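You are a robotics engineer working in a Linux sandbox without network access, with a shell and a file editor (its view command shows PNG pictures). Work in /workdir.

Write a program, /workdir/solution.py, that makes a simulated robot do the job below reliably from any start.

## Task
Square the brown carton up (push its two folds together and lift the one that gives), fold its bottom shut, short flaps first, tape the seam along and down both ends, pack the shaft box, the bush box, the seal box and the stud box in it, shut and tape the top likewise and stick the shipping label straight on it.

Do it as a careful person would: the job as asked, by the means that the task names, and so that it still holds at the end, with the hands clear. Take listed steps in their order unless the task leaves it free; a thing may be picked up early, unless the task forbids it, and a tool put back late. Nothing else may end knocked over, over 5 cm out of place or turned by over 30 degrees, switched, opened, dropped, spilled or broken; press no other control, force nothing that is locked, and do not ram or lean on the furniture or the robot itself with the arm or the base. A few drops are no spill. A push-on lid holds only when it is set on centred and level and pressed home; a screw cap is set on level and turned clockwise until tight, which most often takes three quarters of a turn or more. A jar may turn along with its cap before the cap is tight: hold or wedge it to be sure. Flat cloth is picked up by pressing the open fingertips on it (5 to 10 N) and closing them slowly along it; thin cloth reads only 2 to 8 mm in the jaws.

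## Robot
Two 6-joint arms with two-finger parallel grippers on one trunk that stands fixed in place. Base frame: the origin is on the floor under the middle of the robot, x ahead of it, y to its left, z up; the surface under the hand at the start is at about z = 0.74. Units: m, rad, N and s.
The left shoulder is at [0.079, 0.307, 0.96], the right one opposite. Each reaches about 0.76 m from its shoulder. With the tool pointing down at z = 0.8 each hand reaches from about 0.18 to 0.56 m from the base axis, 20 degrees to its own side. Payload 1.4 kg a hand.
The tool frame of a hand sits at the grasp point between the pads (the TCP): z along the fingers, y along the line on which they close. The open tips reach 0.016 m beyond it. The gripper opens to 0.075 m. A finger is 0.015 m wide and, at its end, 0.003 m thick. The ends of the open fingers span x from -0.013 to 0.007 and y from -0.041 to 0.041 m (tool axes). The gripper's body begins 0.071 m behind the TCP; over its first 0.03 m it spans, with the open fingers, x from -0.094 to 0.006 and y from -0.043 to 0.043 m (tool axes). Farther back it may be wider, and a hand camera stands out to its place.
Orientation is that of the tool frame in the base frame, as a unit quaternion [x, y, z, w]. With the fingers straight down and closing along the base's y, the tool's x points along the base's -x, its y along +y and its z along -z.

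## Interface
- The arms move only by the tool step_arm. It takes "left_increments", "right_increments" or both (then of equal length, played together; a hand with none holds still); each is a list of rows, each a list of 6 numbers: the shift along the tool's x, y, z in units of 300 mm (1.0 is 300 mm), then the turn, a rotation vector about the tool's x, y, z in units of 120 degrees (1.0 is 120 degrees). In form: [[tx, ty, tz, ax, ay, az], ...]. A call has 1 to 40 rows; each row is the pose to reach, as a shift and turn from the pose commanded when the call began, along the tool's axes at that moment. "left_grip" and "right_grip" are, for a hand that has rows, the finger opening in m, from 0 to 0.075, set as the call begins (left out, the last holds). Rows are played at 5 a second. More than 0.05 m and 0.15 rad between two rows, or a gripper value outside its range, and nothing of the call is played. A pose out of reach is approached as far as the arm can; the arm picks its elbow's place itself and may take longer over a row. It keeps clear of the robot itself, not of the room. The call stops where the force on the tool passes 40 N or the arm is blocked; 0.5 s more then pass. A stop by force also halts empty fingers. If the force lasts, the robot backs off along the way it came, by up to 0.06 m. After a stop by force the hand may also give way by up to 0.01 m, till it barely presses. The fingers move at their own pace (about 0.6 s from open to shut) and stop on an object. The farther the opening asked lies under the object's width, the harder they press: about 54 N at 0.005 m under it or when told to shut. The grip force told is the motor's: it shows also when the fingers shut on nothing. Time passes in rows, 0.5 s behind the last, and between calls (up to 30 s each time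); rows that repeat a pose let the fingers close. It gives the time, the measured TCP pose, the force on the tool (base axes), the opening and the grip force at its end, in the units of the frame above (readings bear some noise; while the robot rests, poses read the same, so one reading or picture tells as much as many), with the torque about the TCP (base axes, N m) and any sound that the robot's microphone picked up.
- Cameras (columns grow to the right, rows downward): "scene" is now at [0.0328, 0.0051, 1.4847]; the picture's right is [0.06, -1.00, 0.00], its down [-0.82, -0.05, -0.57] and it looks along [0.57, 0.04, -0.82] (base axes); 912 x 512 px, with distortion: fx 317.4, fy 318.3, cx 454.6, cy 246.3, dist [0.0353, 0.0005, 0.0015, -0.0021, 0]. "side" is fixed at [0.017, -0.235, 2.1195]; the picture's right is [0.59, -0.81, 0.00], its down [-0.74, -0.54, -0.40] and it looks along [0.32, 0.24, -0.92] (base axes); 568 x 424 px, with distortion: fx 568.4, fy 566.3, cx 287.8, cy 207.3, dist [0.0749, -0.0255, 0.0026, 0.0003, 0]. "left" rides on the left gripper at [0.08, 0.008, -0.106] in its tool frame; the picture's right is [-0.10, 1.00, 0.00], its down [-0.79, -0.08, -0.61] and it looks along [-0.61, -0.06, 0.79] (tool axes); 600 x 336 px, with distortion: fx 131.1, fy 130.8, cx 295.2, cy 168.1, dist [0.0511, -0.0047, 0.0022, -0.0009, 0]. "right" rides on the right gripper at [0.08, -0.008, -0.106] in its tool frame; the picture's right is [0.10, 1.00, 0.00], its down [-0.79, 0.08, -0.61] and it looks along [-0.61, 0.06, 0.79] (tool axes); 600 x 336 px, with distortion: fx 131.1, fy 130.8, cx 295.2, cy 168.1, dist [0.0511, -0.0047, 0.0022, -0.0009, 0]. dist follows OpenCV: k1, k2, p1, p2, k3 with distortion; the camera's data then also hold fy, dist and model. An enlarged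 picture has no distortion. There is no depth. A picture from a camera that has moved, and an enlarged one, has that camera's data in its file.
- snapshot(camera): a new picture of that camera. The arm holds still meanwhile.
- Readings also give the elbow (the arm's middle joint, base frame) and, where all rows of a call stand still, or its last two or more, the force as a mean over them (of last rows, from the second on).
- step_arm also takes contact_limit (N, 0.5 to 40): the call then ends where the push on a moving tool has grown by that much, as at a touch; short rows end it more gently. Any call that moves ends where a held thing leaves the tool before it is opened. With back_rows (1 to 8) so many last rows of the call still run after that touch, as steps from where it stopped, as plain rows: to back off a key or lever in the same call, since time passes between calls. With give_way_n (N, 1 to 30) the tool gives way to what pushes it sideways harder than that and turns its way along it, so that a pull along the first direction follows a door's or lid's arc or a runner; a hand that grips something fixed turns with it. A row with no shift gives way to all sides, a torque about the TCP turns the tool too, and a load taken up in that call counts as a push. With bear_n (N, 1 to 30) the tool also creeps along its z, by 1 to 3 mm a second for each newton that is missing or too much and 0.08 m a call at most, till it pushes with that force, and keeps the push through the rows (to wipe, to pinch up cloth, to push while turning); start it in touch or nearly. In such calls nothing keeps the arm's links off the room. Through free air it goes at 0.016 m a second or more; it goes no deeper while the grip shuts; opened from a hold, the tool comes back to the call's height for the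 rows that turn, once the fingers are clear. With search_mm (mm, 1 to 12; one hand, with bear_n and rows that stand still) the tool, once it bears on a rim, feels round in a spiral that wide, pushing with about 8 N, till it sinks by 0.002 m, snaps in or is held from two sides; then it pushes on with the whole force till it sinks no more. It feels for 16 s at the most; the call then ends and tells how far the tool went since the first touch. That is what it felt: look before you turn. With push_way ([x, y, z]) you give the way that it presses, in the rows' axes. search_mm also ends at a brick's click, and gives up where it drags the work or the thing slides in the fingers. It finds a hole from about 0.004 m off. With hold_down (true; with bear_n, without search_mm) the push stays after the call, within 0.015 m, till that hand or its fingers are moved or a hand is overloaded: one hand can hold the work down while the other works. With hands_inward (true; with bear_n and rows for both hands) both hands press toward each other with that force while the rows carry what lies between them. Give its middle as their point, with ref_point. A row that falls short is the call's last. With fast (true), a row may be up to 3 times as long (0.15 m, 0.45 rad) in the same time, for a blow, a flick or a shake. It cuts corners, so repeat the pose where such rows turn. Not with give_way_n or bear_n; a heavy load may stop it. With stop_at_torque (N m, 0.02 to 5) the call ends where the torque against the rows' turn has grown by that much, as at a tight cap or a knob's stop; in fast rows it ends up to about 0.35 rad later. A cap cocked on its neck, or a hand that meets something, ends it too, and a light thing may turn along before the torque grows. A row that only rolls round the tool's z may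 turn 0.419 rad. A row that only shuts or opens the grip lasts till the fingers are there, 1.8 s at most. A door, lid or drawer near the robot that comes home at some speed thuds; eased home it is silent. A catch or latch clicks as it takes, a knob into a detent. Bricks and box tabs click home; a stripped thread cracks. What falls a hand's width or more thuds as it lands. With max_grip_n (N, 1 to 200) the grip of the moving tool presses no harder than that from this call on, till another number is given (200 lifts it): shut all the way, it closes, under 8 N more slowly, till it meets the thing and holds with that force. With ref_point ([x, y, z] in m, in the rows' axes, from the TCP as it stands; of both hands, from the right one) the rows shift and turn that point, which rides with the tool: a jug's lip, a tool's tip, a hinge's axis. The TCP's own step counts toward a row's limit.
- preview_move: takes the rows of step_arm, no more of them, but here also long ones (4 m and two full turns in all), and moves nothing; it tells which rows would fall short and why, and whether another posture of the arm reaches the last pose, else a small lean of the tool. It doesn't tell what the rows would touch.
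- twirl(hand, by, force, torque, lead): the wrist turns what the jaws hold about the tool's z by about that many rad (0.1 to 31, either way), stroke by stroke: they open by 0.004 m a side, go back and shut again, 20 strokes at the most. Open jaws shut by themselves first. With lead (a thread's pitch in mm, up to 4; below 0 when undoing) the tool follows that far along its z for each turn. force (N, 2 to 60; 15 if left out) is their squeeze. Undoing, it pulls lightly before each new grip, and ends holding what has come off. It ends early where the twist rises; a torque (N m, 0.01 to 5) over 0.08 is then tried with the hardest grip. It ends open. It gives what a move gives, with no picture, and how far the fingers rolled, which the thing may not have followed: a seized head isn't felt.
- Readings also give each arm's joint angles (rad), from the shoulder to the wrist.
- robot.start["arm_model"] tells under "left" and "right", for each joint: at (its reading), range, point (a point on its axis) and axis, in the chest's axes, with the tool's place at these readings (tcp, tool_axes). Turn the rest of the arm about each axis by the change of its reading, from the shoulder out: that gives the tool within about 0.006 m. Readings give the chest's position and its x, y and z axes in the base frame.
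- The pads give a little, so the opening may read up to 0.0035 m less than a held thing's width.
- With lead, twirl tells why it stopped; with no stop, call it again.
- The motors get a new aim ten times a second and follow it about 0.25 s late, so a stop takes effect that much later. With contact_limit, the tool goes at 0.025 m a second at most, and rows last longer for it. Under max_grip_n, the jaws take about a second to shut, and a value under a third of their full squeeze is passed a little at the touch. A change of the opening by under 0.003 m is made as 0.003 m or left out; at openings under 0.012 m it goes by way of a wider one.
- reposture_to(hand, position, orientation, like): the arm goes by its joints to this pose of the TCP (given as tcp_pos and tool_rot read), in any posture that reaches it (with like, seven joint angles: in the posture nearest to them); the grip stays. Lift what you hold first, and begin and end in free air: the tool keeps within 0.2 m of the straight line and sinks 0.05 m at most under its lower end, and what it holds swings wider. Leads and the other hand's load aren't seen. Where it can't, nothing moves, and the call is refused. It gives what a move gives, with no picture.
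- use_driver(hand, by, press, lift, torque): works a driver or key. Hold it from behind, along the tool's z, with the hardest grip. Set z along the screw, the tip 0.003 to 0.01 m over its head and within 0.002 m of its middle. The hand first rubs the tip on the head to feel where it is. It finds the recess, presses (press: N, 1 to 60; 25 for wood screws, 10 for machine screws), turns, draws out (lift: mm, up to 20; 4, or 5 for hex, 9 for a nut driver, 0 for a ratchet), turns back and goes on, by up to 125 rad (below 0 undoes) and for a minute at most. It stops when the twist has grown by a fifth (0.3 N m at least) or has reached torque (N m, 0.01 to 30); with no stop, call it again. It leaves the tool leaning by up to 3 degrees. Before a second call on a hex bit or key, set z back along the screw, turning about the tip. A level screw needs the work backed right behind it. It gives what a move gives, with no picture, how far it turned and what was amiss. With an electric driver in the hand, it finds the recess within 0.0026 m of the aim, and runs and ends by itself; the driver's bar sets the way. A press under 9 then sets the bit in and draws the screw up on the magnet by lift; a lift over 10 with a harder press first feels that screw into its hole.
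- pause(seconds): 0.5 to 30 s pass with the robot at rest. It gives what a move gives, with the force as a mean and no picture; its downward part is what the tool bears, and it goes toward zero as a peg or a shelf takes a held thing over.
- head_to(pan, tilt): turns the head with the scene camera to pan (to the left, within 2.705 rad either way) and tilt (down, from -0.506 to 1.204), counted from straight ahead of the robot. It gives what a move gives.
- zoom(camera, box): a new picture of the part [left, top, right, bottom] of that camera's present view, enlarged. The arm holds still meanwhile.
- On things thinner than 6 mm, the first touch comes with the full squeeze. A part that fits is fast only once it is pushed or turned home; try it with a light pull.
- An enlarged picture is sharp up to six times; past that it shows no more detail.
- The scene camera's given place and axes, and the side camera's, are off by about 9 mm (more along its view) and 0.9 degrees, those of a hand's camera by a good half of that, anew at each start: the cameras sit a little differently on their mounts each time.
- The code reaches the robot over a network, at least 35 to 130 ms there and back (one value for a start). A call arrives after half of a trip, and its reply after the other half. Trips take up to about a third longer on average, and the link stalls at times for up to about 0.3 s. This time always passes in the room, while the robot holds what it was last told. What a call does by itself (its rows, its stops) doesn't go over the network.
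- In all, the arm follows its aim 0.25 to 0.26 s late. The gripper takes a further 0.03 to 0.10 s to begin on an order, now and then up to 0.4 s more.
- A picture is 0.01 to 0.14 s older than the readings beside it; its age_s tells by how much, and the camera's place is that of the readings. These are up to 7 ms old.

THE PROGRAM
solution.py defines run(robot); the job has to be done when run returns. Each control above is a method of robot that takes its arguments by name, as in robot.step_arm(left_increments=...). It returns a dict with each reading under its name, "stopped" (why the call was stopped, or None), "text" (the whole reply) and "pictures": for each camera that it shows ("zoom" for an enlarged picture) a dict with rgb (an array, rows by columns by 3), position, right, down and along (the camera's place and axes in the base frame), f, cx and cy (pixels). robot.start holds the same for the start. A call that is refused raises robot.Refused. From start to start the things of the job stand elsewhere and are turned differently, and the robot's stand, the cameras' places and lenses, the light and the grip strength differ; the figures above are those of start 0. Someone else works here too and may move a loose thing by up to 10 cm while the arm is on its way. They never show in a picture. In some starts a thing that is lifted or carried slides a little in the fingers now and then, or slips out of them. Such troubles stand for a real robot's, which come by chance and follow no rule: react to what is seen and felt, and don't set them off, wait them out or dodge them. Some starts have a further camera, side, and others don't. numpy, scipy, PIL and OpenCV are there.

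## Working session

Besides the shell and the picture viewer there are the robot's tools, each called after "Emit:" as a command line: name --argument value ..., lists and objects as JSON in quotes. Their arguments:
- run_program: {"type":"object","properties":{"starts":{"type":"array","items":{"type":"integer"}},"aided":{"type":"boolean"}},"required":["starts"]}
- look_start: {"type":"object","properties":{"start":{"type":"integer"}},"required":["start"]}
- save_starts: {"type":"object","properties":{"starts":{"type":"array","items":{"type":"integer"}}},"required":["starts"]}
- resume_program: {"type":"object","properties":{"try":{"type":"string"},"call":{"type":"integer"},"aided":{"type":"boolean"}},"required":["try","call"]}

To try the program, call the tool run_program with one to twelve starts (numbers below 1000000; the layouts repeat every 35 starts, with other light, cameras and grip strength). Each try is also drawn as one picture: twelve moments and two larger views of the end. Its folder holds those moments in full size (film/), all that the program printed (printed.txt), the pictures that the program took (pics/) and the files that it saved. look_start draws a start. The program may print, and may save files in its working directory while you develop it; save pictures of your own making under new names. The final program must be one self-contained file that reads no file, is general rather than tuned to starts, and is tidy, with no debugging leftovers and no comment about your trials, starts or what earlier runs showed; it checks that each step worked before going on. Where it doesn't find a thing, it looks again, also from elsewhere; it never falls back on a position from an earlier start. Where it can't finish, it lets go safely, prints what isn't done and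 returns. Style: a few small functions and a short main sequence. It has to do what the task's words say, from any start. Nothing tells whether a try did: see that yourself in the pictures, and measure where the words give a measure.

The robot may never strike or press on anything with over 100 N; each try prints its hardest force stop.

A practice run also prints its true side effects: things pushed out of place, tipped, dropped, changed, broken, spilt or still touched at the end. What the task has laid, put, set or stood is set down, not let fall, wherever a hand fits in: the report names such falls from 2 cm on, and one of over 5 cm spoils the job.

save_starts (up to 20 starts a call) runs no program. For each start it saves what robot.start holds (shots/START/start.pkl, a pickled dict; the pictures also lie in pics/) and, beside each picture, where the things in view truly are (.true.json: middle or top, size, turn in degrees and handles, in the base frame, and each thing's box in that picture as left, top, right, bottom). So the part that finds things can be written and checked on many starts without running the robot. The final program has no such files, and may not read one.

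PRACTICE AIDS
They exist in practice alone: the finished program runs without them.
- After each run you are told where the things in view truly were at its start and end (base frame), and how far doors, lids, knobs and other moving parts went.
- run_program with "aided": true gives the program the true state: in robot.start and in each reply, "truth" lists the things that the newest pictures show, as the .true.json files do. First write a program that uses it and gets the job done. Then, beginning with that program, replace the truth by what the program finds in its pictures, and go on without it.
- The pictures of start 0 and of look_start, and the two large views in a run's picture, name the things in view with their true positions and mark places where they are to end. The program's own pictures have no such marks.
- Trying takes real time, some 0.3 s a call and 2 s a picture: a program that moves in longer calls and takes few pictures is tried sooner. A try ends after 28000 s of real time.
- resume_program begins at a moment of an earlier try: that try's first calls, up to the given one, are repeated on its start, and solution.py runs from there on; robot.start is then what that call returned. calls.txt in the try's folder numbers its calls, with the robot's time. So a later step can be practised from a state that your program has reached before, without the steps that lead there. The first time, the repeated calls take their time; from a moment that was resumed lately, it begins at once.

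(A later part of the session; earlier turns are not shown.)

Emit:
run_program --starts '[6,12,14,53,31,32,98,0,15,9]' --aided true

```text
start 6: the program ran to its end; ended at 94 s after 86 calls; force stops 0; side effects: none; picture: runs/082_start6/film.png
truly, at the start (base frame, m): shaft box middle [0.479, 0.432, 0.765], turned -83.0 degrees; brown carton inside top [0.32, 0.234, 0.828], turned -105.0 degrees; bush box middle [0.274, 0.5, 0.757], turned 47.0 degrees; seal box middle [0.569, 0.23, 0.753], turned -88.0 degrees; stud box middle [0.194, 0.22, 0.754], turned -98.0 degrees; shipping label middle [0.304, -0.387, 0.815], turned -68.0 degrees; brown carton back wall middle [0.32, 0.058, 0.752], turned to 178.0 degrees (shut 90.0, open 0.0); brown carton back bottom flap middle [0.229, 0.082, 0.752], turned to 0.0 degrees (shut 90.0, open 0.0); brown carton left bottom flap middle [0.284, 0.279, 0.749], turned to 0.0 degrees (shut 90.0, open 0.0); brown carton front bottom flap middle [0.272, 0.246, 0.742], turned to 0.0 degrees (shut 90.0, open 0.0); brown carton back top flap middle [0.411, 0.035, 0.752], turned to 0.0 degrees (shut 90.0, open 0.0); brown carton left wall middle [0.372, 0.257, 0.749], turned to 2.0 degrees (shut 90.0, open 0.0); brown carton left top flap middle [0.459, 0.234, 0.749], turned to 0.0 degrees (shut 90.0, open 0.0); brown carton front top flap middle [0.454, 0.199, 0.742], turned to 0.0 degrees (shut 90.0, open 0.0); red tape gun middle [0.462, -0.2, 0.769], turned 8.0 degrees; label feeder middle [0.328, -0.377, 0.777], turned -68.0 degrees
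truly, at the end (base frame, m): shaft box middle [0.479, 0.432, 0.765], turned -83.0 degrees; brown carton inside top [0.32, 0.233, 0.829], turned -105.0 degrees; bush box middle [0.274, 0.5, 0.757], turned 47.0 degrees; seal box middle [0.569, 0.23, 0.753], turned -88.0 degrees; stud box middle [0.194, 0.22, 0.754], turned -98.0 degrees; shipping label middle [0.304, -0.387, 0.815], turned -68.0 degrees; red tape gun middle [0.376, -0.528, 0.769], turned 174.0 degrees; label feeder middle [0.328, -0.377, 0.777], turned -68.0 degrees; brown carton left bottom flap middle [0.286, 0.279, 0.749], turned to 0.0 degrees (shut 90.0, open 0.0)
truly, parts that move: brown carton back wall turns from 90 (shut) to 0 (open) degrees: 178 at the start, 178 to 178 on the way, 178 at the end; brown carton back bottom flap turns from 90 (shut) to 0 (open) degrees: 0 at the start, 0 to 0 on the way, 0 at the end; brown carton left bottom flap turns from 90 (shut) to 0 (open) degrees: 0 at the start, 0 to 0 on the way, 0 at the end; brown carton front bottom flap turns from 90 (shut) to 0 (open) degrees: 0 at the start, 0 to 0 on the way, -0 at the end; brown carton back top flap turns from 90 (shut) to 0 (open) degrees: 0 at the start, 0 to 0.4 on the way, 0.4 at the end; brown carton left wall turns from 90 (shut) to 0 (open) degrees: 2 at the start, 2 to 2 on the way, 2 at the end; brown carton left top flap turns from 90 (shut) to 0 (open) degrees: 0 at the start, 0 to 0 on the way, -0 at the end; brown carton front top flap turns from 90 (shut) to 0 (open) degrees: 0 at the start, 0 to 0 on the way, 0 at the end
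Once more: the stud box is not to be seen as it should be.
Once more: the label cannot be brought to the carton.
Once more: the label cannot be brought to the carton.

start 12: the program ran to its end; ended at 78 s after 66 calls; force stops 0; side effects: none; picture: runs/082_start12/film.png
truly, at the start (base frame, m): brown carton middle [0.311, 0.217, 0.742], turned -80.0 degrees; shaft box middle [0.474, 0.52, 0.765], turned -86.0 degrees; brown carton inside top [0.267, 0.209, 0.828], turned -80.0 degrees; bush box middle [0.369, 0.443, 0.757], turned 36.0 degrees; seal box middle [0.507, 0.32, 0.753], turned 73.0 degrees; stud box middle [0.241, 0.468, 0.754], turned -80.0 degrees; shipping label middle [0.262, -0.372, 0.815], turned -124.0 degrees; brown carton back bottom flap middle [0.249, 0.033, 0.752], turned to 0.0 degrees (shut 90.0, open 0.0); brown carton back wall middle [0.342, 0.05, 0.752], turned to 178.0 degrees (shut 90.0, open 0.0); brown carton back top flap middle [0.434, 0.067, 0.752], turned to 0.0 degrees (shut 90.0, open 0.0); brown carton front bottom flap middle [0.219, 0.2, 0.742], turned to 0.0 degrees (shut 90.0, open 0.0); brown carton left bottom flap middle [0.216, 0.235, 0.749], turned to 0.0 degrees (shut 90.0, open 0.0); brown carton left wall middle [0.305, 0.251, 0.749], turned to 2.0 degrees (shut 90.0, open 0.0); brown carton front top flap middle [0.404, 0.234, 0.742], turned to 0.0 degrees (shut 90.0, open 0.0); brown carton left top flap middle [0.393, 0.268, 0.749], turned to 0.0 degrees (shut 90.0, open 0.0); red tape gun middle [0.474, -0.167, 0.769], turned -9.0 degrees
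truly, at the end (base frame, m): brown carton middle [0.311, 0.217, 0.742], turned -80.0 degrees; shaft box middle [0.474, 0.52, 0.765], turned -86.0 degrees; brown carton inside top [0.267, 0.209, 0.829], turned -80.0 degrees; bush box middle [0.369, 0.443, 0.757], turned 36.0 degrees; seal box middle [0.507, 0.32, 0.753], turned 73.0 degrees; stud box middle [0.241, 0.468, 0.754], turned -80.0 degrees; shipping label middle [0.262, -0.372, 0.815], turned -124.0 degrees; red tape gun middle [0.376, -0.575, 0.769], turned 73.0 degrees; label feeder middle [0.283, -0.387, 0.777], turned -124.0 degrees
truly, parts that move: brown carton back bottom flap turns from 90 (shut) to 0 (open) degrees: 0 at the start, 0 to 0 on the way, -0 at the end; brown carton back wall turns from 90 (shut) to 0 (open) degrees: 178 at the start, 178 to 178 on the way, 178 at the end; brown carton back top flap turns from 90 (shut) to 0 (open) degrees: 0 at the start, 0 to 0.4 on the way, 0.3 at the end; brown carton front bottom flap turns from 90 (shut) to 0 (open) degrees: 0 at the start, 0 to 0 on the way, -0 at the end; brown carton left bottom flap turns from 90 (shut) to 0 (open) degrees: 0 at the start, 0 to 0 on the way, 0 at the end; brown carton left wall turns from 90 (shut) to 0 (open) degrees: 2 at the start, 2 to 2 on the way, 2 at the end; brown carton front top flap turns from 90 (shut) to 0 (open) degrees: 0 at the start, 0 to 0 on the way, -0 at the end; brown carton left top flap turns from 90 (shut) to 0 (open) degrees: 0 at the start, 0 to 0 on the way, 0 at the end
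Once more: the label cannot be brought to the carton.
Once more: the label cannot be brought to the carton.

start 14: the program ran to its end; ended at 98 s after 72 calls; force stops 0; side effects: none; picture: runs/082_start14/film.png
truly, at the start (base frame, m): shaft box middle [0.576, 0.382, 0.765], turned -171.0 degrees; brown carton inside top [0.401, 0.21, 0.828], turned -117.0 degrees; bush box middle [0.375, 0.497, 0.757], turned 113.0 degrees; seal box middle [0.524, 0.498, 0.753], turned -69.0 degrees; stud box middle [0.381, 0.392, 0.754], turned -59.0 degrees; shipping label middle [0.299, -0.366, 0.815], turned -81.0 degrees; brown carton back bottom flap middle [0.279, 0.082, 0.752], turned to 0.0 degrees (shut 90.0, open 0.0); brown carton back wall middle [0.363, 0.039, 0.752], turned to 178.0 degrees (shut 90.0, open 0.0); brown carton back top flap middle [0.446, -0.004, 0.752], turned to 0.0 degrees (shut 90.0, open 0.0); brown carton left bottom flap middle [0.377, 0.262, 0.749], turned to 0.0 degrees (shut 90.0, open 0.0); brown carton front bottom flap middle [0.357, 0.233, 0.742], turned to 0.0 degrees (shut 90.0, open 0.0); red tape gun middle [0.444, -0.16, 0.769], turned -6.0 degrees; brown carton left wall middle [0.457, 0.221, 0.749], turned to 2.0 degrees (shut 90.0, open 0.0); brown carton front top flap middle [0.524, 0.147, 0.742], turned to 0.0 degrees (shut 90.0, open 0.0); brown carton left top flap middle [0.537, 0.18, 0.749], turned to 0.0 degrees (shut 90.0, open 0.0); label feeder middle [0.325, -0.362, 0.777], turned -81.0 degrees
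truly, at the end (base frame, m): shaft box middle [0.576, 0.382, 0.765], turned -171.0 degrees; brown carton inside top [0.4, 0.21, 0.828], turned -118.0 degrees; bush box middle [0.375, 0.497, 0.757], turned 113.0 degrees; seal box middle [0.524, 0.498, 0.753], turned -69.0 degrees; stud box middle [0.381, 0.393, 0.754], turned -59.0 degrees; shipping label middle [0.299, -0.366, 0.815], turned -81.0 degrees; red tape gun middle [0.399, -0.498, 0.769], turned -164.0 degrees; label feeder middle [0.325, -0.362, 0.777], turned -81.0 degrees
truly, parts that move: brown carton back bottom flap turns from 90 (shut) to 0 (open) degrees: 0 at the start, 0 to 0 on the way, 0 at the end; brown carton back wall turns from 90 (shut) to 0 (open) degrees: 178 at the start, 178 to 178 on the way, 178 at the end; brown carton back top flap turns from 90 (shut) to 0 (open) degrees: 0 at the start, 0 to 0.4 on the way, 0.4 at the end; brown carton left bottom flap turns from 90 (shut) to 0 (open) degrees: 0 at the start, 0 to 0 on the way, -0 at the end; brown carton front bottom flap turns from 90 (shut) to 0 (open) degrees: 0 at the start, 0 to 0 on the way, 0 at the end; brown carton left wall turns from 90 (shut) to 0 (open) degrees: 2 at the start, 2 to 2 on the way, 2 at the end; brown carton front top flap turns from 90 (shut) to 0 (open) degrees: 0 at the start, 0 to 0.1 on the way, 0.1 at the end; brown carton left top flap turns from 90 (shut) to 0 (open) degrees: 0 at the start, 0 to 0 on the way, 0 at the end
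Once more: the label cannot be brought to the carton.
Once more: the label cannot be brought to the carton.

start 53: the program ran to its end; ended at 180 s after 141 calls; force stops 0; side effects: none; picture: runs/082_start53/film.png
truly, at the start (base frame, m): shaft box middle [0.563, 0.183, 0.765], turned -11.0 degrees; brown carton inside top [0.315, 0.145, 0.828], turned -90.0 degrees; bush box middle [0.574, 0.326, 0.757], turned -44.0 degrees; seal box middle [0.405, 0.442, 0.753], turned -8.0 degrees; stud box middle [0.222, 0.323, 0.754], turned 86.0 degrees; shipping label middle [0.315, -0.41, 0.815], turned -90.0 degrees; label feeder middle [0.341, -0.41, 0.777], turned -90.0 degrees; red tape gun middle [0.379, -0.251, 0.769], turned 2.0 degrees; brown carton left bottom flap middle [0.27, 0.18, 0.749], turned to 0.0 degrees (shut 90.0, open 0.0); brown carton left wall middle [0.36, 0.18, 0.749], turned to 2.0 degrees (shut 90.0, open 0.0); brown carton front bottom flap middle [0.266, 0.145, 0.742], turned to 0.0 degrees (shut 90.0, open 0.0); brown carton left top flap middle [0.45, 0.18, 0.749], turned to 0.0 degrees (shut 90.0, open 0.0); brown carton front top flap middle [0.454, 0.145, 0.742], turned to 0.0 degrees (shut 90.0, open 0.0); brown carton right bottom flap middle [0.27, -0.06, 0.745], turned to -0.0 degrees (shut 90.0, open 0.0); brown carton right wall middle [0.36, -0.06, 0.745], turned to 2.0 degrees (shut 90.0, open 0.0); brown carton right top flap middle [0.45, -0.06, 0.745], turned to -0.0 degrees (shut 90.0, open 0.0)
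truly, at the end (base frame, m): brown carton middle [0.376, 0.136, 0.742], turned -91.0 degrees; shaft box middle [0.565, 0.183, 0.765], turned -10.0 degrees; brown carton inside top [0.331, 0.137, 0.828], turned -91.0 degrees; bush box middle [0.574, 0.326, 0.757], turned -44.0 degrees; seal box middle [0.405, 0.442, 0.753], turned -8.0 degrees; stud box middle [0.222, 0.323, 0.754], turned 86.0 degrees; shipping label middle [0.268, -0.444, 0.776], turned 5.0 degrees; red tape gun middle [0.365, -0.562, 0.769], turned 172.0 degrees; label feeder middle [0.341, -0.41, 0.777], turned -90.0 degrees
truly, parts that move: brown carton left bottom flap turns from 90 (shut) to 0 (open) degrees: 0 at the start, 0 to 0 on the way, 0 at the end; brown carton left wall turns from 90 (shut) to 0 (open) degrees: 2 at the start, 2 to 7.5 on the way, 2 at the end; brown carton front bottom flap turns from 90 (shut) to 0 (open) degrees: 0 at the start, 0 to 0.1 on the way, 0.1 at the end; brown carton left top flap turns from 90 (shut) to 0 (open) degrees: 0 at the start, 0 to 0.2 on the way, 0.2 at the end; brown carton front top flap turns from 90 (shut) to 0 (open) degrees: 0 at the start, 0 to 0.1 on the way, 0.1 at the end; brown carton right bottom flap turns from 90 (shut) to 0 (open) degrees: -0 at the start, -0 to -0 on the way, 0 at the end; brown carton right wall turns from 90 (shut) to 0 (open) degrees: 2 at the start, 2 to 2 on the way, 2 at the end; brown carton right top flap turns from 90 (shut) to 0 (open) degrees: -0 at the start, -0 to -0 on the way, -0 at the end
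Once more: the label did not come along.
Once more: the label did not come along.

start 31: the program ran to its end; ended at 150 s after 114 calls; force stops 0; side effects: none; picture: runs/082_start31/film.png
truly, at the start (base frame, m): brown carton middle [0.357, 0.168, 0.742], turned -90.0 degrees; shaft box middle [0.648, 0.315, 0.765], turned 13.0 degrees; brown carton inside top [0.313, 0.167, 0.828], turned -90.0 degrees; bush box middle [0.5, 0.406, 0.757], turned 10.0 degrees; seal box middle [0.57, 0.203, 0.753], turned 54.0 degrees; stud box middle [0.367, 0.39, 0.754], turned -4.0 degrees; shipping label middle [0.3, -0.462, 0.815], turned -118.0 degrees; brown carton back bottom flap middle [0.265, -0.003, 0.752], turned to 0.0 degrees (shut 90.0, open 0.0); brown carton back wall middle [0.359, -0.002, 0.752], turned to 178.0 degrees (shut 90.0, open 0.0); brown carton left bottom flap middle [0.267, 0.202, 0.749], turned to 0.0 degrees (shut 90.0, open 0.0); brown carton left wall middle [0.357, 0.203, 0.749], turned to 2.0 degrees (shut 90.0, open 0.0); brown carton back top flap middle [0.452, -0.001, 0.752], turned to 0.0 degrees (shut 90.0, open 0.0); brown carton front bottom flap middle [0.264, 0.167, 0.742], turned to 0.0 degrees (shut 90.0, open 0.0); brown carton left top flap middle [0.447, 0.204, 0.749], turned to 0.0 degrees (shut 90.0, open 0.0); brown carton front top flap middle [0.451, 0.168, 0.742], turned to 0.0 degrees (shut 90.0, open 0.0); red tape gun middle [0.48, -0.273, 0.769], turned 5.0 degrees
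truly, at the end (base frame, m): brown carton middle [0.37, 0.181, 0.742], turned -90.0 degrees; shaft box middle [0.648, 0.315, 0.765], turned 13.0 degrees; brown carton inside top [0.325, 0.18, 0.829], turned -90.0 degrees; bush box middle [0.5, 0.406, 0.757], turned 10.0 degrees; seal box middle [0.57, 0.203, 0.753], turned 54.0 degrees; stud box middle [0.367, 0.39, 0.754], turned -4.0 degrees; shipping label middle [0.393, 0.085, 0.754], turned -10.0 degrees; label feeder middle [0.321, -0.47, 0.777], turned -120.0 degrees; red tape gun middle [0.436, -0.592, 0.769], turned -150.0 degrees
truly, parts that move: brown carton back bottom flap turns from 90 (shut) to 0 (open) degrees: 0 at the start, 0 to 0.4 on the way, 0.4 at the end; brown carton back wall turns from 90 (shut) to 0 (open) degrees: 178 at the start, 178 to 178 on the way, 178 at the end; brown carton left bottom flap turns from 90 (shut) to 0 (open) degrees: 0 at the start, 0 to 0 on the way, 0 at the end; brown carton left wall turns from 90 (shut) to 0 (open) degrees: 2 at the start, 2 to 2 on the way, 2 at the end; brown carton back top flap turns from 90 (shut) to 0 (open) degrees: 0 at the start, 0 to 0.4 on the way, 0.3 at the end; brown carton front bottom flap turns from 90 (shut) to 0 (open) degrees: 0 at the start, 0 to 0 on the way, -0 at the end; brown carton left top flap turns from 90 (shut) to 0 (open) degrees: 0 at the start, 0 to 0 on the way, 0 at the end; brown carton front top flap turns from 90 (shut) to 0 (open) degrees: 0 at the start, 0 to 0 on the way, 0 at the end
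Once more: the label does not sit straight on the carton.
Once more: the label does not sit straight on the carton.

start 32: the program ran to its end; ended at 81 s after 68 calls; force stops 0; side effects: none; picture: runs/082_start32/film.png
truly, at the start (base frame, m): shaft box middle [0.541, 0.229, 0.765], turned 96.0 degrees; brown carton inside top [0.315, 0.195, 0.828], turned -90.0 degrees; bush box middle [0.572, 0.427, 0.757], turned 75.0 degrees; seal box middle [0.315, 0.433, 0.753], turned -105.0 degrees; stud box middle [0.237, 0.507, 0.754], turned -72.0 degrees; shipping label middle [0.315, -0.36, 0.815], turned -90.0 degrees; brown carton back bottom flap middle [0.266, 0.025, 0.752], turned to 0.0 degrees (shut 90.0, open 0.0); brown carton back wall middle [0.36, 0.025, 0.752], turned to 178.0 degrees (shut 90.0, open 0.0); brown carton back top flap middle [0.454, 0.025, 0.752], turned to 0.0 degrees (shut 90.0, open 0.0); brown carton front bottom flap middle [0.266, 0.195, 0.742], turned to 0.0 degrees (shut 90.0, open 0.0); red tape gun middle [0.379, -0.201, 0.769], turned 2.0 degrees; brown carton left bottom flap middle [0.27, 0.23, 0.749], turned to 0.0 degrees (shut 90.0, open 0.0); brown carton left wall middle [0.36, 0.23, 0.749], turned to 2.0 degrees (shut 90.0, open 0.0); brown carton front top flap middle [0.454, 0.195, 0.742], turned to 0.0 degrees (shut 90.0, open 0.0); brown carton left top flap middle [0.45, 0.23, 0.749], turned to 0.0 degrees (shut 90.0, open 0.0); label feeder middle [0.341, -0.36, 0.777], turned -90.0 degrees
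truly, at the end (base frame, m): brown carton middle [0.36, 0.195, 0.742], turned -90.0 degrees; shaft box middle [0.541, 0.229, 0.765], turned 96.0 degrees; brown carton inside top [0.315, 0.195, 0.828], turned -90.0 degrees; bush box middle [0.572, 0.427, 0.757], turned 75.0 degrees; seal box middle [0.315, 0.433, 0.753], turned -105.0 degrees; stud box middle [0.237, 0.507, 0.754], turned -72.0 degrees; shipping label middle [0.315, -0.36, 0.815], turned -90.0 degrees; red tape gun middle [0.379, -0.505, 0.769], turned 179.0 degrees; label feeder middle [0.341, -0.36, 0.777], turned -90.0 degrees
truly, parts that move: brown carton back bottom flap turns from 90 (shut) to 0 (open) degrees: 0 at the start, 0 to 0 on the way, -0 at the end; brown carton back wall turns from 90 (shut) to 0 (open) degrees: 178 at the start, 178 to 178 on the way, 178 at the end; brown carton back top flap turns from 90 (shut) to 0 (open) degrees: 0 at the start, 0 to 0.4 on the way, 0.4 at the end; brown carton front bottom flap turns from 90 (shut) to 0 (open) degrees: 0 at the start, 0 to 0 on the way, 0 at the end; brown carton left bottom flap turns from 90 (shut) to 0 (open) degrees: 0 at the start, 0 to 0 on the way, -0 at the end; brown carton left wall turns from 90 (shut) to 0 (open) degrees: 2 at the start, 2 to 2 on the way, 2 at the end; brown carton front top flap turns from 90 (shut) to 0 (open) degrees: 0 at the start, 0 to 0 on the way, 0 at the end; brown carton left top flap turns from 90 (shut) to 0 (open) degrees: 0 at the start, 0 to 0 on the way, 0 at the end
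Once more: the label cannot be brought to the carton.
Once more: the label cannot be brought to the carton.

start 98: the program ran to its end; ended at 142 s after 99 calls; force stops 0; side effects: none; picture: runs/082_start98/film.png
truly, at the start (base frame, m): shaft box middle [0.616, 0.397, 0.765], turned -120.0 degrees; brown carton inside top [0.365, 0.195, 0.828], turned -90.0 degrees; bush box middle [0.611, 0.261, 0.757], turned 143.0 degrees; seal box middle [0.383, 0.426, 0.753], turned -17.0 degrees; stud box middle [0.33, 0.507, 0.754], turned 176.0 degrees; shipping label middle [0.365, -0.36, 0.815], turned -90.0 degrees; brown carton back bottom flap middle [0.316, 0.025, 0.752], turned to 0.0 degrees (shut 90.0, open 0.0); brown carton back wall middle [0.41, 0.025, 0.752], turned to 178.0 degrees (shut 90.0, open 0.0); brown carton front bottom flap middle [0.316, 0.195, 0.742], turned to 0.0 degrees (shut 90.0, open 0.0); brown carton left bottom flap middle [0.32, 0.23, 0.749], turned to 0.0 degrees (shut 90.0, open 0.0); brown carton back top flap middle [0.504, 0.025, 0.752], turned to 0.0 degrees (shut 90.0, open 0.0); brown carton left wall middle [0.41, 0.23, 0.749], turned to 2.0 degrees (shut 90.0, open 0.0); red tape gun middle [0.429, -0.201, 0.769], turned 2.0 degrees; brown carton front top flap middle [0.504, 0.195, 0.742], turned to 0.0 degrees (shut 90.0, open 0.0); brown carton left top flap middle [0.5, 0.23, 0.749], turned to 0.0 degrees (shut 90.0, open 0.0); label feeder middle [0.391, -0.36, 0.777], turned -90.0 degrees
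truly, at the end (base frame, m): brown carton middle [0.409, 0.183, 0.742], turned -90.0 degrees; shaft box middle [0.616, 0.397, 0.765], turned -120.0 degrees; brown carton inside top [0.365, 0.183, 0.828], turned -90.0 degrees; bush box middle [0.611, 0.261, 0.757], turned 143.0 degrees; seal box middle [0.383, 0.426, 0.753], turned -17.0 degrees; stud box middle [0.33, 0.507, 0.754], turned 176.0 degrees; shipping label middle [0.365, 0.113, 0.754], turned -1.0 degrees; red tape gun middle [0.394, -0.506, 0.769], turned 180.0 degrees; label feeder middle [0.391, -0.36, 0.777], turned -90.0 degrees
truly, parts that move: brown carton back bottom flap turns from 90 (shut) to 0 (open) degrees: 0 at the start, 0 to 0.4 on the way, 0.3 at the end; brown carton back wall turns from 90 (shut) to 0 (open) degrees: 178 at the start, 178 to 178 on the way, 178 at the end; brown carton front bottom flap turns from 90 (shut) to 0 (open) degrees: 0 at the start, 0 to 0.1 on the way, 0.1 at the end; brown carton left bottom flap turns from 90 (shut) to 0 (open) degrees: 0 at the start, 0 to 0.2 on the way, 0.2 at the end; brown carton back top flap turns from 90 (shut) to 0 (open) degrees: 0 at the start, 0 to 0 on the way, 0 at the end; brown carton left wall turns from 90 (shut) to 0 (open) degrees: 2 at the start, 2 to 2 on the way, 2 at the end; brown carton front top flap turns from 90 (shut) to 0 (open) degrees: 0 at the start, 0 to 0 on the way, 0 at the end; brown carton left top flap turns from 90 (shut) to 0 (open) degrees: 0 at the start, 0 to 0 on the way, 0 at the end

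start 0: the program ran to its end; ended at 156 s after 115 calls; force stops 0; side effects: none; picture: runs/082_start0/film.png
truly, at the start (base frame, m): brown carton middle [0.417, 0.197, 0.742], turned -67.0 degrees; shaft box middle [0.715, 0.474, 0.765], turned -147.0 degrees; brown carton inside top [0.376, 0.18, 0.828], turned -67.0 degrees; bush box middle [0.51, 0.473, 0.757], turned -128.0 degrees; seal box middle [0.417, 0.452, 0.753], turned 148.0 degrees; stud box middle [0.338, 0.418, 0.754], turned -80.0 degrees; shipping label middle [0.44, -0.34, 0.815], turned -119.0 degrees; brown carton back bottom flap middle [0.396, 0.004, 0.752], turned to 0.0 degrees (shut 90.0, open 0.0); brown carton front bottom flap middle [0.33, 0.161, 0.742], turned to 0.0 degrees (shut 90.0, open 0.0); brown carton left bottom flap middle [0.32, 0.195, 0.749], turned to 0.0 degrees (shut 90.0, open 0.0); brown carton back wall middle [0.482, 0.04, 0.752], turned to 178.0 degrees (shut 90.0, open 0.0); brown carton left wall middle [0.403, 0.229, 0.749], turned to 2.0 degrees (shut 90.0, open 0.0); red tape gun middle [0.501, -0.158, 0.769], turned 14.0 degrees; brown carton left top flap middle [0.486, 0.264, 0.749], turned to 0.0 degrees (shut 90.0, open 0.0); brown carton back top flap middle [0.569, 0.076, 0.752], turned to 0.0 degrees (shut 90.0, open 0.0); brown carton front top flap middle [0.504, 0.233, 0.742], turned to 0.0 degrees (shut 90.0, open 0.0)
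truly, at the end (base frame, m): brown carton middle [0.438, 0.222, 0.742], turned -70.0 degrees; shaft box middle [0.715, 0.474, 0.765], turned -147.0 degrees; brown carton inside top [0.396, 0.207, 0.828], turned -70.0 degrees; bush box middle [0.51, 0.473, 0.757], turned -128.0 degrees; seal box middle [0.417, 0.452, 0.753], turned 148.0 degrees; stud box middle [0.338, 0.418, 0.754], turned -80.0 degrees; shipping label middle [0.485, 0.141, 0.754], turned -66.0 degrees; red tape gun middle [0.372, -0.506, 0.769], turned 138.0 degrees; label feeder middle [0.429, -0.332, 0.777], turned -115.0 degrees
truly, parts that move: brown carton back bottom flap turns from 90 (shut) to 0 (open) degrees: 0 at the start, 0 to 0.3 on the way, 0.3 at the end; brown carton front bottom flap turns from 90 (shut) to 0 (open) degrees: 0 at the start, 0 to 0.1 on the way, 0.1 at the end; brown carton left bottom flap turns from 90 (shut) to 0 (open) degrees: 0 at the start, 0 to 0 on the way, 0 at the end; brown carton back wall turns from 90 (shut) to 0 (open) degrees: 178 at the start, 178 to 178 on the way, 178 at the end; brown carton left wall turns from 90 (shut) to 0 (open) degrees: 2 at the start, 2 to 2 on the way, 2 at the end; brown carton left top flap turns from 90 (shut) to 0 (open) degrees: 0 at the start, 0 to 0 on the way, 0 at the end; brown carton back top flap turns from 90 (shut) to 0 (open) degrees: 0 at the start, -0.1 to 0.4 on the way, 0.4 at the end; brown carton front top flap turns from 90 (shut) to 0 (open) degrees: 0 at the start, 0 to 0 on the way, 0 at the end

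start 15: the program ran to its end; ended at 147 s after 95 calls; force stops 0; side effects: none; picture: runs/082_start15/film.png
truly, at the start (base frame, m): shaft box middle [0.595, 0.473, 0.765], turned -133.0 degrees; brown carton inside top [0.365, 0.245, 0.828], turned -90.0 degrees; bush box middle [0.411, 0.516, 0.757], turned -74.0 degrees; seal box middle [0.301, 0.45, 0.753], turned -110.0 degrees; stud box middle [0.303, 0.558, 0.754], turned -137.0 degrees; shipping label middle [0.365, -0.31, 0.815], turned -90.0 degrees; brown carton back bottom flap middle [0.316, 0.075, 0.752], turned to 0.0 degrees (shut 90.0, open 0.0); brown carton left bottom flap middle [0.32, 0.28, 0.749], turned to 0.0 degrees (shut 90.0, open 0.0); brown carton back wall middle [0.41, 0.075, 0.752], turned to 178.0 degrees (shut 90.0, open 0.0); brown carton front bottom flap middle [0.316, 0.245, 0.742], turned to 0.0 degrees (shut 90.0, open 0.0); brown carton left wall middle [0.41, 0.28, 0.749], turned to 2.0 degrees (shut 90.0, open 0.0); red tape gun middle [0.429, -0.151, 0.769], turned 2.0 degrees; brown carton left top flap middle [0.5, 0.28, 0.749], turned to 0.0 degrees (shut 90.0, open 0.0); brown carton back top flap middle [0.504, 0.075, 0.752], turned to 0.0 degrees (shut 90.0, open 0.0); brown carton front top flap middle [0.504, 0.245, 0.742], turned to 0.0 degrees (shut 90.0, open 0.0); label feeder middle [0.391, -0.31, 0.777], turned -90.0 degrees
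truly, at the end (base frame, m): brown carton middle [0.422, 0.26, 0.742], turned -90.0 degrees; shaft box middle [0.595, 0.473, 0.765], turned -133.0 degrees; brown carton inside top [0.377, 0.26, 0.828], turned -90.0 degrees; bush box middle [0.411, 0.516, 0.757], turned -74.0 degrees; seal box middle [0.301, 0.45, 0.753], turned -110.0 degrees; stud box middle [0.303, 0.558, 0.754], turned -137.0 degrees; shipping label middle [0.45, 0.162, 0.754], turned -30.0 degrees; red tape gun middle [0.408, -0.472, 0.769], turned 179.0 degrees; label feeder middle [0.391, -0.31, 0.777], turned -90.0 degrees; brown carton left bottom flap middle [0.332, 0.295, 0.749], turned to 0.0 degrees (shut 90.0, open 0.0)
truly, parts that move: brown carton back bottom flap turns from 90 (shut) to 0 (open) degrees: 0 at the start, 0 to 0.3 on the way, 0 at the end; brown carton left bottom flap turns from 90 (shut) to 0 (open) degrees: 0 at the start, 0 to 0 on the way, 0 at the end; brown carton back wall turns from 90 (shut) to 0 (open) degrees: 178 at the start, 178 to 178 on the way, 178 at the end; brown carton front bottom flap turns from 90 (shut) to 0 (open) degrees: 0 at the start, 0 to 0.3 on the way, 0.3 at the end; brown carton left wall turns from 90 (shut) to 0 (open) degrees: 2 at the start, 2 to 2 on the way, 2 at the end; brown carton left top flap turns from 90 (shut) to 0 (open) degrees: 0 at the start, 0 to 0 on the way, 0 at the end; brown carton back top flap turns from 90 (shut) to 0 (open) degrees: 0 at the start, 0 to 0.9 on the way, 0.3 at the end; brown carton front top flap turns from 90 (shut) to 0 (open) degrees: 0 at the start, 0 to 0.2 on the way, 0.1 at the end

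start 9: the program ran to its end; ended at 148 s after 106 calls; force stops 0; side effects: none; picture: runs/082_start9/film.png
truly, at the start (base frame, m): shaft box middle [0.573, 0.331, 0.765], turned -140.0 degrees; brown carton inside top [0.365, 0.095, 0.828], turned -90.0 degrees; bush box middle [0.603, 0.073, 0.757], turned 77.0 degrees; seal box middle [0.3, 0.406, 0.753], turned 66.0 degrees; stud box middle [0.365, 0.259, 0.754], turned -13.0 degrees; shipping label middle [0.365, -0.46, 0.815], turned -90.0 degrees; brown carton back bottom flap middle [0.316, -0.075, 0.752], turned to 0.0 degrees (shut 90.0, open 0.0); brown carton back wall middle [0.41, -0.075, 0.752], turned to 178.0 degrees (shut 90.0, open 0.0); brown carton left bottom flap middle [0.32, 0.13, 0.749], turned to 0.0 degrees (shut 90.0, open 0.0); brown carton left wall middle [0.41, 0.13, 0.749], turned to 2.0 degrees (shut 90.0, open 0.0); brown carton front bottom flap middle [0.316, 0.095, 0.742], turned to 0.0 degrees (shut 90.0, open 0.0); brown carton left top flap middle [0.5, 0.13, 0.749], turned to 0.0 degrees (shut 90.0, open 0.0); brown carton back top flap middle [0.504, -0.075, 0.752], turned to 0.0 degrees (shut 90.0, open 0.0); brown carton front top flap middle [0.504, 0.095, 0.742], turned to 0.0 degrees (shut 90.0, open 0.0); red tape gun middle [0.429, -0.301, 0.769], turned 2.0 degrees
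truly, at the end (base frame, m): brown carton middle [0.408, 0.117, 0.742], turned -92.0 degrees; shaft box middle [0.573, 0.331, 0.765], turned -140.0 degrees; brown carton inside top [0.364, 0.119, 0.828], turned -92.0 degrees; bush box middle [0.603, 0.073, 0.757], turned 77.0 degrees; seal box middle [0.3, 0.406, 0.753], turned 66.0 degrees; stud box middle [0.365, 0.263, 0.754], turned -8.0 degrees; shipping label middle [0.364, 0.013, 0.754], turned -2.0 degrees; red tape gun middle [0.402, -0.59, 0.769], turned 179.0 degrees; label feeder middle [0.361, -0.447, 0.777], turned -96.0 degrees
truly, parts that move: brown carton back bottom flap turns from 90 (shut) to 0 (open) degrees: 0 at the start, -0.1 to 0.2 on the way, 0.2 at the end; brown carton back wall turns from 90 (shut) to 0 (open) degrees: 178 at the start, 175.5 to 178 on the way, 178 at the end; brown carton left bottom flap turns from 90 (shut) to 0 (open) degrees: 0 at the start, 0 to 0 on the way, 0 at the end; brown carton left wall turns from 90 (shut) to 0 (open) degrees: 2 at the start, 2 to 4.5 on the way, 2 at the end; brown carton front bottom flap turns from 90 (shut) to 0 (open) degrees: 0 at the start, 0 to 0.1 on the way, 0.1 at the end; brown carton left top flap turns from 90 (shut) to 0 (open) degrees: 0 at the start, -1.2 to 0.1 on the way, -1.1 at the end; brown carton back top flap turns from 90 (shut) to 0 (open) degrees: 0 at the start, -1.2 to 0 on the way, -1.2 at the end; brown carton front top flap turns from 90 (shut) to 0 (open) degrees: 0 at the start, -0.1 to 1.5 on the way, 1.1 at the end
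```

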